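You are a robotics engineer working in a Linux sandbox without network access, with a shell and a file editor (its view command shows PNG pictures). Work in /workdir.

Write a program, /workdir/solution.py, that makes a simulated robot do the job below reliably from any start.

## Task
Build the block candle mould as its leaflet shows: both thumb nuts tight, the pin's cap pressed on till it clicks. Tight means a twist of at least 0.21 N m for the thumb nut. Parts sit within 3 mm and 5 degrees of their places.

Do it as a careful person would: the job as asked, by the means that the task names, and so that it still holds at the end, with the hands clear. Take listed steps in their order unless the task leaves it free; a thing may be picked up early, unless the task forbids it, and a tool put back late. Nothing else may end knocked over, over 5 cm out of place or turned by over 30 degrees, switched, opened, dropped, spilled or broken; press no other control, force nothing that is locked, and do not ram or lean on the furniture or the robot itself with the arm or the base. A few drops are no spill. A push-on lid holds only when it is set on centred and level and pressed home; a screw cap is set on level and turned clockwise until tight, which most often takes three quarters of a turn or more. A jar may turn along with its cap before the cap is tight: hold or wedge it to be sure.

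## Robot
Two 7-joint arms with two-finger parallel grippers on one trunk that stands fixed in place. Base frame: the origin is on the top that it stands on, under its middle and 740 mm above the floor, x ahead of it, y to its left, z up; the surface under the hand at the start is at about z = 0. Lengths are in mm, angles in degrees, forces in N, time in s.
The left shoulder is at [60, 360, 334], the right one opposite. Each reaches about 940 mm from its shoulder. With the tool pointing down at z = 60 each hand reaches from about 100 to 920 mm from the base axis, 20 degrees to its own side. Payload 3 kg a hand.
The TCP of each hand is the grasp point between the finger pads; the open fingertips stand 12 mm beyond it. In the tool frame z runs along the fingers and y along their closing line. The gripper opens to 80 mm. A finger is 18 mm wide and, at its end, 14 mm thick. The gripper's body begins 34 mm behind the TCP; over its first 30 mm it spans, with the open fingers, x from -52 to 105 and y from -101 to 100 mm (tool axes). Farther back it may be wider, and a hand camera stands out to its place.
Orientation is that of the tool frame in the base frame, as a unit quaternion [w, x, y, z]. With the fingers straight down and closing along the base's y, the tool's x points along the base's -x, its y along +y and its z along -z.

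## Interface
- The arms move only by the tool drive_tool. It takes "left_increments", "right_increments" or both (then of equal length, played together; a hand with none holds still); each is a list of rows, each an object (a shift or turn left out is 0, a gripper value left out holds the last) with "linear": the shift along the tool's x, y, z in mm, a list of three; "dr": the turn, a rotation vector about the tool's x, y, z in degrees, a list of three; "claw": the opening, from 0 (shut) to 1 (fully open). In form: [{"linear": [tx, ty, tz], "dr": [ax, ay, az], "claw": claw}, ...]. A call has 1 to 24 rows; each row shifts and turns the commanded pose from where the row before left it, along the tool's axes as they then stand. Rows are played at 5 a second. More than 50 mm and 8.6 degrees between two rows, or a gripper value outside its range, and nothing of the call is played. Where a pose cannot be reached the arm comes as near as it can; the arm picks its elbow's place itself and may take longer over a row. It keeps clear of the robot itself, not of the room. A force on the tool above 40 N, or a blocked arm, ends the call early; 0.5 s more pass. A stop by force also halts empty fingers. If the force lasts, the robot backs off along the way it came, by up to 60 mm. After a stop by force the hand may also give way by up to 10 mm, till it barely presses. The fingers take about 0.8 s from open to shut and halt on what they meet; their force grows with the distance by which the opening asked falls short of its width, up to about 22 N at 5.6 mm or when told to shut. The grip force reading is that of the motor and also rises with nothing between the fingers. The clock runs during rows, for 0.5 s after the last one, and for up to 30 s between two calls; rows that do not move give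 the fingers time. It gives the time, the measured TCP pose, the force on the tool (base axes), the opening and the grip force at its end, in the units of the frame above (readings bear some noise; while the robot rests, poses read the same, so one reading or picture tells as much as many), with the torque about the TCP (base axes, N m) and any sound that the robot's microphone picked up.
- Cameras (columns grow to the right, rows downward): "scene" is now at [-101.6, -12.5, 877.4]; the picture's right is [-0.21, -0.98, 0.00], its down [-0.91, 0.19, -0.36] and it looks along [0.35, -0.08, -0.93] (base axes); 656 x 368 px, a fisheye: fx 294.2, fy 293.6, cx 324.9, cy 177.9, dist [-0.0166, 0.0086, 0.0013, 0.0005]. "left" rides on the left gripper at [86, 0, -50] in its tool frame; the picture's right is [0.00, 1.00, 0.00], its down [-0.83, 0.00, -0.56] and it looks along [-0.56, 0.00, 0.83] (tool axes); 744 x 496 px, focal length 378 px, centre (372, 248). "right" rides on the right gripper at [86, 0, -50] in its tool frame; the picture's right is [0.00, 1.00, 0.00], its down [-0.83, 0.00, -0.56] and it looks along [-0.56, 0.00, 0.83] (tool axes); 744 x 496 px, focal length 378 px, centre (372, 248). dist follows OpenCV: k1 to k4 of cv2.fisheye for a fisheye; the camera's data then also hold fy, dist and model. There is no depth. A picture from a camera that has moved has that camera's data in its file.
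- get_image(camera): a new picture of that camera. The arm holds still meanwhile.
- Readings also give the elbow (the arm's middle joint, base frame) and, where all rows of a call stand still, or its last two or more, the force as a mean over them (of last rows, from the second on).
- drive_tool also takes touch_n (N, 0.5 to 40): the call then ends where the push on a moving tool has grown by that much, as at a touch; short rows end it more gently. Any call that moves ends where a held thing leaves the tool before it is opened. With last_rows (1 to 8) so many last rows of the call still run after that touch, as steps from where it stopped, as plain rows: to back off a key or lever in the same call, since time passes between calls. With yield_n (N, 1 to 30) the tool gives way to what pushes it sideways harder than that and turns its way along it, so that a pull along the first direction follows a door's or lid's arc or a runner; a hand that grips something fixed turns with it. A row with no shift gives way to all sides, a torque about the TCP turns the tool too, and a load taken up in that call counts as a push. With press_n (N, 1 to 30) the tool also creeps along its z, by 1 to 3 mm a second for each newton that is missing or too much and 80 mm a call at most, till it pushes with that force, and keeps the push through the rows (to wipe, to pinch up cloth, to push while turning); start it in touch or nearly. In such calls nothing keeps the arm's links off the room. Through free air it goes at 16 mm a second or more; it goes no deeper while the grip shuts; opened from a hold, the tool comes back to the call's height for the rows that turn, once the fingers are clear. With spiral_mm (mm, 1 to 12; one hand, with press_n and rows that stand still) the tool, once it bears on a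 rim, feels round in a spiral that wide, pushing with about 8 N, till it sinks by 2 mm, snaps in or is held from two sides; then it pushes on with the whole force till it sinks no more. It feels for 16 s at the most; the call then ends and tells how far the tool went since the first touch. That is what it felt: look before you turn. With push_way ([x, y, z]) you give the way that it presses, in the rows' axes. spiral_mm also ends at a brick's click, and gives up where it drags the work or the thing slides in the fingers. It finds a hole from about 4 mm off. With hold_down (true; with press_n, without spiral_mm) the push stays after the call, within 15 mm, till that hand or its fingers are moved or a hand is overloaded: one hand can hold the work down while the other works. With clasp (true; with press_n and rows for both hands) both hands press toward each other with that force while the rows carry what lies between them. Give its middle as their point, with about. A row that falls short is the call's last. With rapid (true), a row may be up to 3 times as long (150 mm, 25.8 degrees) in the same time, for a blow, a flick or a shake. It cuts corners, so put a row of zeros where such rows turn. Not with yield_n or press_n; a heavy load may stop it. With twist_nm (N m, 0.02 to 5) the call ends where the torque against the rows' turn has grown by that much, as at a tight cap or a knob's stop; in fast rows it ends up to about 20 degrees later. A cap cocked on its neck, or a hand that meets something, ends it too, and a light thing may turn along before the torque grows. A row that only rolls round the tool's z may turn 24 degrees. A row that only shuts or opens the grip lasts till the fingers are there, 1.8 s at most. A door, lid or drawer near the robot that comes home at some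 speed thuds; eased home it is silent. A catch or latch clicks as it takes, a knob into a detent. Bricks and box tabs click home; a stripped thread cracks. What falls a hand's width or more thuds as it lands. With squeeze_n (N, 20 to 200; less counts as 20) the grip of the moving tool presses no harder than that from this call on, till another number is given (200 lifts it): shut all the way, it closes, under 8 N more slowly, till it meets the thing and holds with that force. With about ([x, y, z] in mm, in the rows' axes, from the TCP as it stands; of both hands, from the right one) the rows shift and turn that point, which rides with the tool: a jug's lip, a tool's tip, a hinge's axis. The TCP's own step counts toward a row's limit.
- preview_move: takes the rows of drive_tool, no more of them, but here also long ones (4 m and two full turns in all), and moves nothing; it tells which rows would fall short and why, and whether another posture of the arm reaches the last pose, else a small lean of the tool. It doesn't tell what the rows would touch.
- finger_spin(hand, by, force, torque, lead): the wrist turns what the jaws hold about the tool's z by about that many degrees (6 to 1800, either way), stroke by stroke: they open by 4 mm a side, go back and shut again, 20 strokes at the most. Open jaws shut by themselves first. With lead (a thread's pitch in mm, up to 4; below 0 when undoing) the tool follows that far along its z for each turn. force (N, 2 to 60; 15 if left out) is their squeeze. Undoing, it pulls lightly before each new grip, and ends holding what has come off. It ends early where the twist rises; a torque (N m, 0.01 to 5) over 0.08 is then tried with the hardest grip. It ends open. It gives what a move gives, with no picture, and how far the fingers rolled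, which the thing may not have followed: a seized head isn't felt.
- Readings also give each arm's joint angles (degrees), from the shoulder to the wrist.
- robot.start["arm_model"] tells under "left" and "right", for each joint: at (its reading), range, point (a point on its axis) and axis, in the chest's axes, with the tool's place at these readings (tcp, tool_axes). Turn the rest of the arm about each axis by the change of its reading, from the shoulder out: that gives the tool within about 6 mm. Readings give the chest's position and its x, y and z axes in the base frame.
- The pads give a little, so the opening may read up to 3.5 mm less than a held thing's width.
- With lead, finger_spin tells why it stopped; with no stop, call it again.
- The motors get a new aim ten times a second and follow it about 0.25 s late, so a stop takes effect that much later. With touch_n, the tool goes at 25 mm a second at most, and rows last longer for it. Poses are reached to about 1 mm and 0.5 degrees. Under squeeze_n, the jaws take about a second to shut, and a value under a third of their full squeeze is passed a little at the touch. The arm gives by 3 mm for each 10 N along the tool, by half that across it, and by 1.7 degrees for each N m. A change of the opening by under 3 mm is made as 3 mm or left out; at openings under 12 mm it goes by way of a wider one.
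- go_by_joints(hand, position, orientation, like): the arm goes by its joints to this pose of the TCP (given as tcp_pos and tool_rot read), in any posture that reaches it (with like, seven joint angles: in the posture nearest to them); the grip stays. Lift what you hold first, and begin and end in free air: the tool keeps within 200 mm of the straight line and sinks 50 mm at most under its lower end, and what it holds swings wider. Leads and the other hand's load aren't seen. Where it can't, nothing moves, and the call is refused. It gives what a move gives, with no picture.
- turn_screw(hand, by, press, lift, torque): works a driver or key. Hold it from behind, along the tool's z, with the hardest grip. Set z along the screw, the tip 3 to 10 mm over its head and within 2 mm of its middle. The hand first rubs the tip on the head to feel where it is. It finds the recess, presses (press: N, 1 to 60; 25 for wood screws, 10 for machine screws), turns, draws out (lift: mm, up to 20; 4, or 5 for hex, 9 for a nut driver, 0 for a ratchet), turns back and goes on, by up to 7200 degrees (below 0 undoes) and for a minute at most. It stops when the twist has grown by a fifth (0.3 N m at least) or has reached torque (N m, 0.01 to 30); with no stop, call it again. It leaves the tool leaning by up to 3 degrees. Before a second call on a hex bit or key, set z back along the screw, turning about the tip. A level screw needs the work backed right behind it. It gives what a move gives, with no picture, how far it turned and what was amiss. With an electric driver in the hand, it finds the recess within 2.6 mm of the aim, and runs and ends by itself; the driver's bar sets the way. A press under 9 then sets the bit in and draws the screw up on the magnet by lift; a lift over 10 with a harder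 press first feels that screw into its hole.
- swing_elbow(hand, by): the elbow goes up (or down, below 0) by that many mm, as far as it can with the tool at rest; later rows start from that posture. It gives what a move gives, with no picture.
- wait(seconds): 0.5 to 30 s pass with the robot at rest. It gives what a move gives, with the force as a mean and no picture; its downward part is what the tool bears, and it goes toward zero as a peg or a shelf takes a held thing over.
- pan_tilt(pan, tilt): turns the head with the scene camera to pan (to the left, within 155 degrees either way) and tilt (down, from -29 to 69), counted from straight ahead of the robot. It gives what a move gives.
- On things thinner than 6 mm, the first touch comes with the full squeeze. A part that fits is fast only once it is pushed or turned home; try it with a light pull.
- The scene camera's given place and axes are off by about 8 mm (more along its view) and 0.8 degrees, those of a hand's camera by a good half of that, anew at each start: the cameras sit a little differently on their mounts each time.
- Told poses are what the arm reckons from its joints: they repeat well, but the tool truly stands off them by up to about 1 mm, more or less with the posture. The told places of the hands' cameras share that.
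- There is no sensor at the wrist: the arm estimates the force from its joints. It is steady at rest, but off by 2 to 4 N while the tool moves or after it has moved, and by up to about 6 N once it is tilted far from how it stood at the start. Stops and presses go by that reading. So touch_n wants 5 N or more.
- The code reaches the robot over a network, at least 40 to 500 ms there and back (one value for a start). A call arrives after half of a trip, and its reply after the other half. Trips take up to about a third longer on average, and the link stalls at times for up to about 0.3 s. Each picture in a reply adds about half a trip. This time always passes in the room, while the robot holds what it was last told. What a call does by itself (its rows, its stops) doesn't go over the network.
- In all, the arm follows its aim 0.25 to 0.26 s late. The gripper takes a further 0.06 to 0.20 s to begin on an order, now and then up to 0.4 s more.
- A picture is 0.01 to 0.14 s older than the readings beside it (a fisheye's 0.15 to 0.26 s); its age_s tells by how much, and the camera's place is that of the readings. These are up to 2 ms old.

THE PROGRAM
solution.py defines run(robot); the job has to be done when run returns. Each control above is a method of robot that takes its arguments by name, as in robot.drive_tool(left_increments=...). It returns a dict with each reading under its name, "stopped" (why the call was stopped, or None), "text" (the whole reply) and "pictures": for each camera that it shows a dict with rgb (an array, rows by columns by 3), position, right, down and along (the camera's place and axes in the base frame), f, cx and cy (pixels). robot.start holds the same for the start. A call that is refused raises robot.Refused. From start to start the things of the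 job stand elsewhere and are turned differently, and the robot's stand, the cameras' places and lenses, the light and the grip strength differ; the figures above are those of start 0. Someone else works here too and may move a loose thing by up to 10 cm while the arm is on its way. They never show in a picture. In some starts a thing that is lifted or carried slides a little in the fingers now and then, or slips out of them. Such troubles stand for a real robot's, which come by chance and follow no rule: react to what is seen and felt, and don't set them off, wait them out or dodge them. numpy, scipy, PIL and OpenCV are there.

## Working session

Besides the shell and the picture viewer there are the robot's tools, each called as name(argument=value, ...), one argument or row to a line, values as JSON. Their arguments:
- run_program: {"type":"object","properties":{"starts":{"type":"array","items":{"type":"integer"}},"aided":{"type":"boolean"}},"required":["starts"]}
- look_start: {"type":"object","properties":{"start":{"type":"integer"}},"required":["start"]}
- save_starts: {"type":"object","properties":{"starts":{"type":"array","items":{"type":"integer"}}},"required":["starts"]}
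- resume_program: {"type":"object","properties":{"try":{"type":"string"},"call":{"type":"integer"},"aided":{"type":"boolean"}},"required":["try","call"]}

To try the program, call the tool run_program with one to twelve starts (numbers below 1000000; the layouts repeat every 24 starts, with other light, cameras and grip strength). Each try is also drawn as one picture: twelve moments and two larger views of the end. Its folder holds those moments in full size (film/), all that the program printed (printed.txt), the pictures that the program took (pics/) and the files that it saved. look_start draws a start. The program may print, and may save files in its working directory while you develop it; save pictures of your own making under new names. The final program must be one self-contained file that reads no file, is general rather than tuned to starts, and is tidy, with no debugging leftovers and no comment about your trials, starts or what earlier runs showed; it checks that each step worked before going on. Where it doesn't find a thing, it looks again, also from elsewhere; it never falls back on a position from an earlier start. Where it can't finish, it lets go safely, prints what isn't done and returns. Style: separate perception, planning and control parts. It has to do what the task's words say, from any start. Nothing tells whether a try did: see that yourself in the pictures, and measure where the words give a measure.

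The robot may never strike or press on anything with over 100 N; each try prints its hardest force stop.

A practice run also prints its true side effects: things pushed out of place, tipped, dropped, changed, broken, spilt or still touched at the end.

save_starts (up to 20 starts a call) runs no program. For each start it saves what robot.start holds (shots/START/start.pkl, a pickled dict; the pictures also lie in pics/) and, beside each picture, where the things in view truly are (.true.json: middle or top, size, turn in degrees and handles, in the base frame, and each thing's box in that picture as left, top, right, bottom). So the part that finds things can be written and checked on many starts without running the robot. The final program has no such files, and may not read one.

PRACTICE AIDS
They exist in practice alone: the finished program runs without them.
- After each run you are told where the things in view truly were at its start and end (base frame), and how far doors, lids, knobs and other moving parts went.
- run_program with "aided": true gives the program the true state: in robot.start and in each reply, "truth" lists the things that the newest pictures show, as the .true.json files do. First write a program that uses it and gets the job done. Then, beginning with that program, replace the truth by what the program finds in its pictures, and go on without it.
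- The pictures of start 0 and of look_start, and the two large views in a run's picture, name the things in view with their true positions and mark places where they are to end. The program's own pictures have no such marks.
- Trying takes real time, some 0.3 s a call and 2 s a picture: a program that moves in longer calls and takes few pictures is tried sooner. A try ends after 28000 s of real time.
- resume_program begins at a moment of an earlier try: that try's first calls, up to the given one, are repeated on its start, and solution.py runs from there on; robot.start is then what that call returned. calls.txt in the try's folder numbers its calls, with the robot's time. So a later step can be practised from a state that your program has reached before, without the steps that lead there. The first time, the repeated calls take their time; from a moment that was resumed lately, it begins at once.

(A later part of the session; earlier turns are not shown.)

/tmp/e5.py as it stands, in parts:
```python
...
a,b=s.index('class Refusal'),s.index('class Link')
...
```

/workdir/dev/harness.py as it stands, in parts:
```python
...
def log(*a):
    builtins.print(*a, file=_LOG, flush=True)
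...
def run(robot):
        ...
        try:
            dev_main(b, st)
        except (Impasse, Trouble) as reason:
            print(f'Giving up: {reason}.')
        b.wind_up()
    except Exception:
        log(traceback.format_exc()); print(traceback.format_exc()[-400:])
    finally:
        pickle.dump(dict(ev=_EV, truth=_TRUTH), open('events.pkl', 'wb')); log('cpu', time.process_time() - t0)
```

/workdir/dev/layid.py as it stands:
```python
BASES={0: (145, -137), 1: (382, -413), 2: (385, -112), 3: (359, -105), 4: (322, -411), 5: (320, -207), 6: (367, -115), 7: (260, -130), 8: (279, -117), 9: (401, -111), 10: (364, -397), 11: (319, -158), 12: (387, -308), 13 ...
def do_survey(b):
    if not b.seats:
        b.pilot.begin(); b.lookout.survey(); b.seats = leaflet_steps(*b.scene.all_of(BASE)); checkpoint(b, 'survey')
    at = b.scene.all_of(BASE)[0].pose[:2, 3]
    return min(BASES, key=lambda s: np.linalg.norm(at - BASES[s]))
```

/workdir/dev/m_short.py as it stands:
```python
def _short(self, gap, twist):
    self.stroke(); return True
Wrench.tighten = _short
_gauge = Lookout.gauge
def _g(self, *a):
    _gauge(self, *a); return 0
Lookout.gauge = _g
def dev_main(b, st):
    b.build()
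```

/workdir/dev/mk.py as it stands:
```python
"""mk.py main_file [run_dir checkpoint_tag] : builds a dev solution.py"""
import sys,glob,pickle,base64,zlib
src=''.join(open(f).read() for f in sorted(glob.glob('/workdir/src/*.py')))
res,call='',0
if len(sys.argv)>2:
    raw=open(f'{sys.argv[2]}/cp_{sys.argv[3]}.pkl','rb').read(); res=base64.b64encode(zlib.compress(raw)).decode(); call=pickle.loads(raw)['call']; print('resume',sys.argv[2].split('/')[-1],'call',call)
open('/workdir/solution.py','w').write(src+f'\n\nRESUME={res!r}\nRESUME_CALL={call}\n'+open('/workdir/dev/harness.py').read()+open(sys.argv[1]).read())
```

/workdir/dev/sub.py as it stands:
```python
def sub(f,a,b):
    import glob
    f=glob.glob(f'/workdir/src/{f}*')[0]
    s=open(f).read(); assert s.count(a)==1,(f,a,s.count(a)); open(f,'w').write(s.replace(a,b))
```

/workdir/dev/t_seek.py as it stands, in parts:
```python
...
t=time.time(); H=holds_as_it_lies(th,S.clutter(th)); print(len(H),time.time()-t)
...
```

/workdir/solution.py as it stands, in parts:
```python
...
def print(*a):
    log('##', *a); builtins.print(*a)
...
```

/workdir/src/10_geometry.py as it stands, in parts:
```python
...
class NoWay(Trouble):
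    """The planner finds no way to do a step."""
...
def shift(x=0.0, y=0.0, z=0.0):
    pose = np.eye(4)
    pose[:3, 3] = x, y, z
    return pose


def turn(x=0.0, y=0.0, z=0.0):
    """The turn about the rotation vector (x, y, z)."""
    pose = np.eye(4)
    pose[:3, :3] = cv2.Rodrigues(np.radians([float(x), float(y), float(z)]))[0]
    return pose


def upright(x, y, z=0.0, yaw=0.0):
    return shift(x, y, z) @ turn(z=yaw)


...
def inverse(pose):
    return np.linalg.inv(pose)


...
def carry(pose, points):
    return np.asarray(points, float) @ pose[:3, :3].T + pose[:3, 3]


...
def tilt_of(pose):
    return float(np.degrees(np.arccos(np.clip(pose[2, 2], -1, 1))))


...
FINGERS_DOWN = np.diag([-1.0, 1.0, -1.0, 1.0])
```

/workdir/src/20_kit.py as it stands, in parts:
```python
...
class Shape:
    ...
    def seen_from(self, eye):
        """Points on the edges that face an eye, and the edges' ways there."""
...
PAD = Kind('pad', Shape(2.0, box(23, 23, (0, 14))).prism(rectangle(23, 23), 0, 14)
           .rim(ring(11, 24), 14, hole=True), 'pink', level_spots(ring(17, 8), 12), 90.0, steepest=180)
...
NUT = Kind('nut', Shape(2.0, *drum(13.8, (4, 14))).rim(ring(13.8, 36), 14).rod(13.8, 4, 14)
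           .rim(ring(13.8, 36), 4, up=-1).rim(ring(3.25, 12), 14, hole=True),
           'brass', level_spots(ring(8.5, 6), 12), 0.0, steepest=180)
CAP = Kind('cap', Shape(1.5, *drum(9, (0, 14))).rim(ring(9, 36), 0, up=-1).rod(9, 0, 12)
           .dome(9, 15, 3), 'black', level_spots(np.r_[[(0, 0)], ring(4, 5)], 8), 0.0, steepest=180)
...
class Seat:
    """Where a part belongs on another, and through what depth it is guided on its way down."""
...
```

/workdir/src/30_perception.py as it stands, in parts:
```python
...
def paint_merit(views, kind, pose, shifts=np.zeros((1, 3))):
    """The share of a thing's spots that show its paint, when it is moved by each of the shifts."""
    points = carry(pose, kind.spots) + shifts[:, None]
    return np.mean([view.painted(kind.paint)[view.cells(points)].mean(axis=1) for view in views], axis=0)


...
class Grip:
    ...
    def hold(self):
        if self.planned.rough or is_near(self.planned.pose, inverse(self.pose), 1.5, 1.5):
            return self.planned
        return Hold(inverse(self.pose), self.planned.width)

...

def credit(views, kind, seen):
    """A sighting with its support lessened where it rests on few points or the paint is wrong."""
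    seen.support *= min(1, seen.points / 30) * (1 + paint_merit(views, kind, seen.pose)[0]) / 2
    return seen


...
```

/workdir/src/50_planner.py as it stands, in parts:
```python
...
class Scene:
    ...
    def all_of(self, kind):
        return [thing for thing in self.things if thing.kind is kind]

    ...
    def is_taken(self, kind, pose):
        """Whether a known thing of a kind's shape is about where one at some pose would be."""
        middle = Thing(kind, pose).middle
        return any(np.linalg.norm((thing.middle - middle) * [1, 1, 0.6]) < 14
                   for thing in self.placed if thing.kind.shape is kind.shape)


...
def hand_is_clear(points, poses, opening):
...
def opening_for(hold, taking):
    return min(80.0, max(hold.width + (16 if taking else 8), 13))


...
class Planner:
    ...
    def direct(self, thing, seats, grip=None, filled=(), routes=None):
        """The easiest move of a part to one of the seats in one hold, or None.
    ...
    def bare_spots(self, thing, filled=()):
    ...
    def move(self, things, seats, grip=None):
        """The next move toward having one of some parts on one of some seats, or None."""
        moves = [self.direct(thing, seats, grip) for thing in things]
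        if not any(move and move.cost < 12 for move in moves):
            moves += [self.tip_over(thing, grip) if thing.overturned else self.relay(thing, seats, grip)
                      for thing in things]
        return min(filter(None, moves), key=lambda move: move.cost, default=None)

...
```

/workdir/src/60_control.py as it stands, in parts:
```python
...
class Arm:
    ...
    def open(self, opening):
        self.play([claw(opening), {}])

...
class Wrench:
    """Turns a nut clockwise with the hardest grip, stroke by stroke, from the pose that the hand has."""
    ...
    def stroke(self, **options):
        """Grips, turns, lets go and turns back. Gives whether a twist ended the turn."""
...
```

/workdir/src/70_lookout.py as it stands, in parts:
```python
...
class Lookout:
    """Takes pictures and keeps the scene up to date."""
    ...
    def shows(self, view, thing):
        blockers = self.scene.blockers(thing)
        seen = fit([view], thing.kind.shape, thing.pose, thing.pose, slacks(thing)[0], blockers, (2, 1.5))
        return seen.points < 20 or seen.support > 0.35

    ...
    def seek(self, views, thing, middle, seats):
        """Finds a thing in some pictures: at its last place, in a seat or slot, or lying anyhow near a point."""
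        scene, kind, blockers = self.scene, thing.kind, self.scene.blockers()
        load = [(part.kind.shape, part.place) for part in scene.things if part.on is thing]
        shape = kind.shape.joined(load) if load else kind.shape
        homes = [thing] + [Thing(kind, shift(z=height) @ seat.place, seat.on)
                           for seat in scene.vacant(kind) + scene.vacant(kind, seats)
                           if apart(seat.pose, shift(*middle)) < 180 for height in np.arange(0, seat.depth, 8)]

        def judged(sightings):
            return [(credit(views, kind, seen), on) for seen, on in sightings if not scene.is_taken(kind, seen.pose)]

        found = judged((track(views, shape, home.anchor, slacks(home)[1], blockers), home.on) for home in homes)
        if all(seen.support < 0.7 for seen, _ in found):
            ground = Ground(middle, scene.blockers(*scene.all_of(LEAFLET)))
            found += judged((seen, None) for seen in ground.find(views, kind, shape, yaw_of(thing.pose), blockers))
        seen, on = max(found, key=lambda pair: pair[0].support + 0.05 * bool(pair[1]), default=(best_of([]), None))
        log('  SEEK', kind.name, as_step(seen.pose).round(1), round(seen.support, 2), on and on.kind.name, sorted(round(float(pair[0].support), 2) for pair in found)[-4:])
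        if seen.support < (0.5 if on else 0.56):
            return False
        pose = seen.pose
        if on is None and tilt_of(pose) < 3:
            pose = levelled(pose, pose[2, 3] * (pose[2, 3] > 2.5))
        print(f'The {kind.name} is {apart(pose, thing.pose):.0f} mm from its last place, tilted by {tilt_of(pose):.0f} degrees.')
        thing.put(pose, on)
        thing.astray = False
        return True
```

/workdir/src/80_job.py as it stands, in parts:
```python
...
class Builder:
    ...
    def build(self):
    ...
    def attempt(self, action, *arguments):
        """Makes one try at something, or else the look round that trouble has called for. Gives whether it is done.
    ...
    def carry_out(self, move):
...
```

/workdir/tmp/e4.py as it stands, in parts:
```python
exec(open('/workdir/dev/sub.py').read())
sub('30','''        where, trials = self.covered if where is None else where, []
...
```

View /workdir/tmp/m.png

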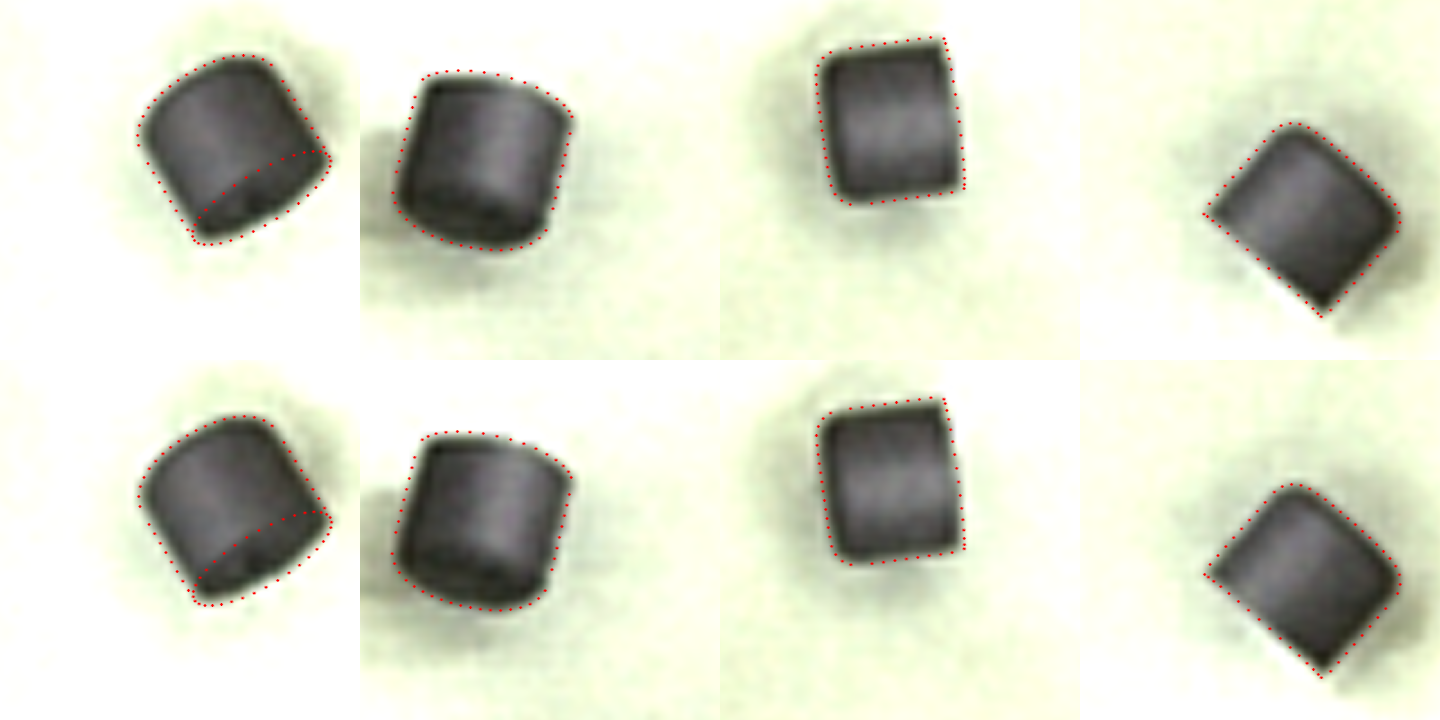

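```bash
cd /workdir && python3 - <<'P'
exec(open('dev/sub.py').read())
sub('30','''def credit(views, kind, seen):
    """A sighting with its support lessened where it rests on few points or the paint is wrong."""
    seen.support *= min(1, seen.points / 30) * (1 + paint_merit(views, kind, seen.pose)[0]) / 2
    return seen''','''def credit(views, kind, seen, share=0.0):
    """A sighting with its support lessened where the paint is wrong, or less than a share of the thing shows."""
    facing = sum(len(kind.shape.seen_from(carry(inverse(seen.pose), view.eye))[0]) for view in views)
    seen.support *= min(1, seen.points / max(30, share * facing)) * (1 + paint_merit(views, kind, seen.pose)[0]) / 2
    return seen''')
sub('70','''            return [(credit(views, kind, seen), on) for seen, on in sightings if not scene.is_taken(kind, seen.pose)]''',
'''            return [(credit(views, kind, seen, 0 if on else 0.3), on)
                    for seen, on in sightings if not scene.is_taken(kind, seen.pose)]''')
sub('70','if all(seen.support < 0.7 for seen, _ in found):','if all(seen.support < (0.7 if on else 0.8) for seen, on in found):')
s=open('dev/harness.py').read()
s=s.replace("log('cpu', time.process_time() - t0)","log('cpu', round(time.process_time() - t0), 'wall', round(time.time() - _T0), 'clock', round(b.link.readings['clock']))")
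open('dev/harness.py','w').write(s)
open('dev/m_mix.py','w').write(open('dev/layid.py').read()+'''
def _short(self, gap, twist):
    self.stroke(); return True
Wrench.tighten = _short
_gauge = Lookout.gauge
def _g(self, *a):
    _gauge(self, *a); return 0
Lookout.gauge = _g
_tipped = tipped
DEVTIP = [False]
def tipped(kind, hold, tilt):
    if not DEVTIP[0]: return _tipped(kind, hold, tilt)
    poses = [FINGERS_DOWN @ turn(y=pitch) @ inverse(hold.pose) for pitch in range(-40, 71, 2)]
    for height in (0, 5, 10, 16):
        for pose in sorted(poses, key=lambda pose: abs(tilt_of(pose) - tilt)):
            if abs(tilt_of(pose) - tilt) > (32 if tilt == 180 else 14): break
            low = shift(*-carry(pose, [0, 0, kind.height / 2])[:2], height - carry(pose, kind.shape.skin)[:, 2].min())
            if hand_is_clear(np.zeros((0, 3)), [low @ pose @ hold.pose], opening_for(hold, False)): return [low @ pose]
    return []
def tip_to(b, thing, goal):
    spots = {tuple(s.pose[:3, 3]) for s in b.planner.bare_spots(thing)[:: 2 if thing.kind is PAD else 1][:3]}
    seats = [Seat(thing.kind, upright(*spot, yaw), 0, tilt=goal) for spot in spots for yaw in range(0, 360, 45)]
    DEVTIP[0] = True; move = b.planner.direct(thing, seats, b.grip); DEVTIP[0] = False
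    if move is None: raise NoWay('no tip')
    log('INJECT TIP', goal, round(tilt_of(move.twin)))
    b.carry_out(move)
FLIPS = {8: NUT, 6: CAP, 13: PAD}
def dev_main(b, st):
    L = do_survey(b)
    if L in FLIPS:
        thing = max(b.scene.all_of(FLIPS[L]), key=lambda t: t.pose[0, 3])
        for k in range(6):
            if not b.upset and not b.grip and tilt_of(thing.pose) > 170: break
            b.attempt(tip_to, b, thing, 90 if tilt_of(thing.pose) < 45 else 180)
        log('INJECT done', round(tilt_of(thing.pose)))
    b.build()
''')
P
cat dev/t_seek.py | head -30; OMP_NUM_THREADS=1 timeout 500 python3 dev/t_seek.py 2>&1 | tail -12; python3 dev/mk.py dev/m_mix.py
```

```text
import sys; sys.argv=['x']
exec(open('/workdir/dev/world.py').read()); exec(open('/workdir/dev/ev.py').read().split("KINDS")[0].replace("exec(open('/workdir/dev/env.py').read())",'')+'def rd'+open('/workdir/dev/ev.py').read().split('def rd')[1])
def log(*a): print(*a)
d='034_start34'; S,P=fromcp(d,4); E=events(d); V={v[0]:v for e in E for v in e['views']}
views=[evview(d,V[n]) for n in (312,315,322)]
th=[t for t in S.all_of(POST) if t.on.kind is RACK][0]; th.put(upright(*th.pose[:2,3])); th.astray=True
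seats=leaflet_steps(S.all_of(BASE)[0])
L=Lookout(S,P,None); t=time.time(); print(L.seek(views,th,np.r_[th.middle[:2],0],seats),th.middle,time.time()-t)
grid([draw(v,[(POST.shape,th.pose)],4,(th.middle,70)) for v in views],3)
t=time.time(); H=holds_as_it_lies(th,S.clutter(th)); print(len(H),time.time()-t)
m=P.move([th],[seats[5]]); print(time.time()-t, m and (m.bring.side,m.cost,m.seat.on.kind.name,m.hold.pose.round(2),m.fetch.work.round(2),m.bring.work.round(2)))
True [ 419.74 -152.19   28.87] 88.5937147140503
20 0.23170161247253418
1.9820358753204346 ('left', np.float64(5.18193228875729), 'base', array([[-0.  , -1.  , -0.  , -0.  ],
       [ 0.74, -0.  , -0.67,  6.81],
       [ 0.67,  0.  ,  0.74, 44.76],
       [ 0.  ,  0.  ,  0.  ,  1.  ]]), array([[  -0.64,    0.4 ,   -0.66,  424.31],
       [   0.28,    0.92,    0.29, -154.21],
       [   0.72,    0.  ,   -0.69,   35.85],
       [   0.  ,    0.  ,    0.  ,    1.  ]]), array([[  -0.44,    0.81,    0.4 ,  309.67],
       [   0.6 ,    0.59,   -0.54, -384.56],
       [  -0.67,   -0.  ,   -0.74,   62.24],
       [   0.  ,    0.  ,    0.  ,    1.  ]]))
```

```bash
cd /workdir && tail -12 solution.py && python3 -c "import ast;ast.parse(open('solution.py').read());print('parses')" && ls runs | tail -5
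```

```text
    log('INJECT TIP', goal, round(tilt_of(move.twin)))
    b.carry_out(move)
FLIPS = {8: NUT, 6: CAP, 13: PAD}
def dev_main(b, st):
    L = do_survey(b)
    if L in FLIPS:
        thing = max(b.scene.all_of(FLIPS[L]), key=lambda t: t.pose[0, 3])
        for k in range(6):
            if not b.upset and not b.grip and tilt_of(thing.pose) > 170: break
            b.attempt(tip_to, b, thing, 90 if tilt_of(thing.pose) < 45 else 180)
        log('INJECT done', round(tilt_of(thing.pose)))
    b.build()
parses
039_start13
039_start15
039_start18
039_start6
039_start8
```

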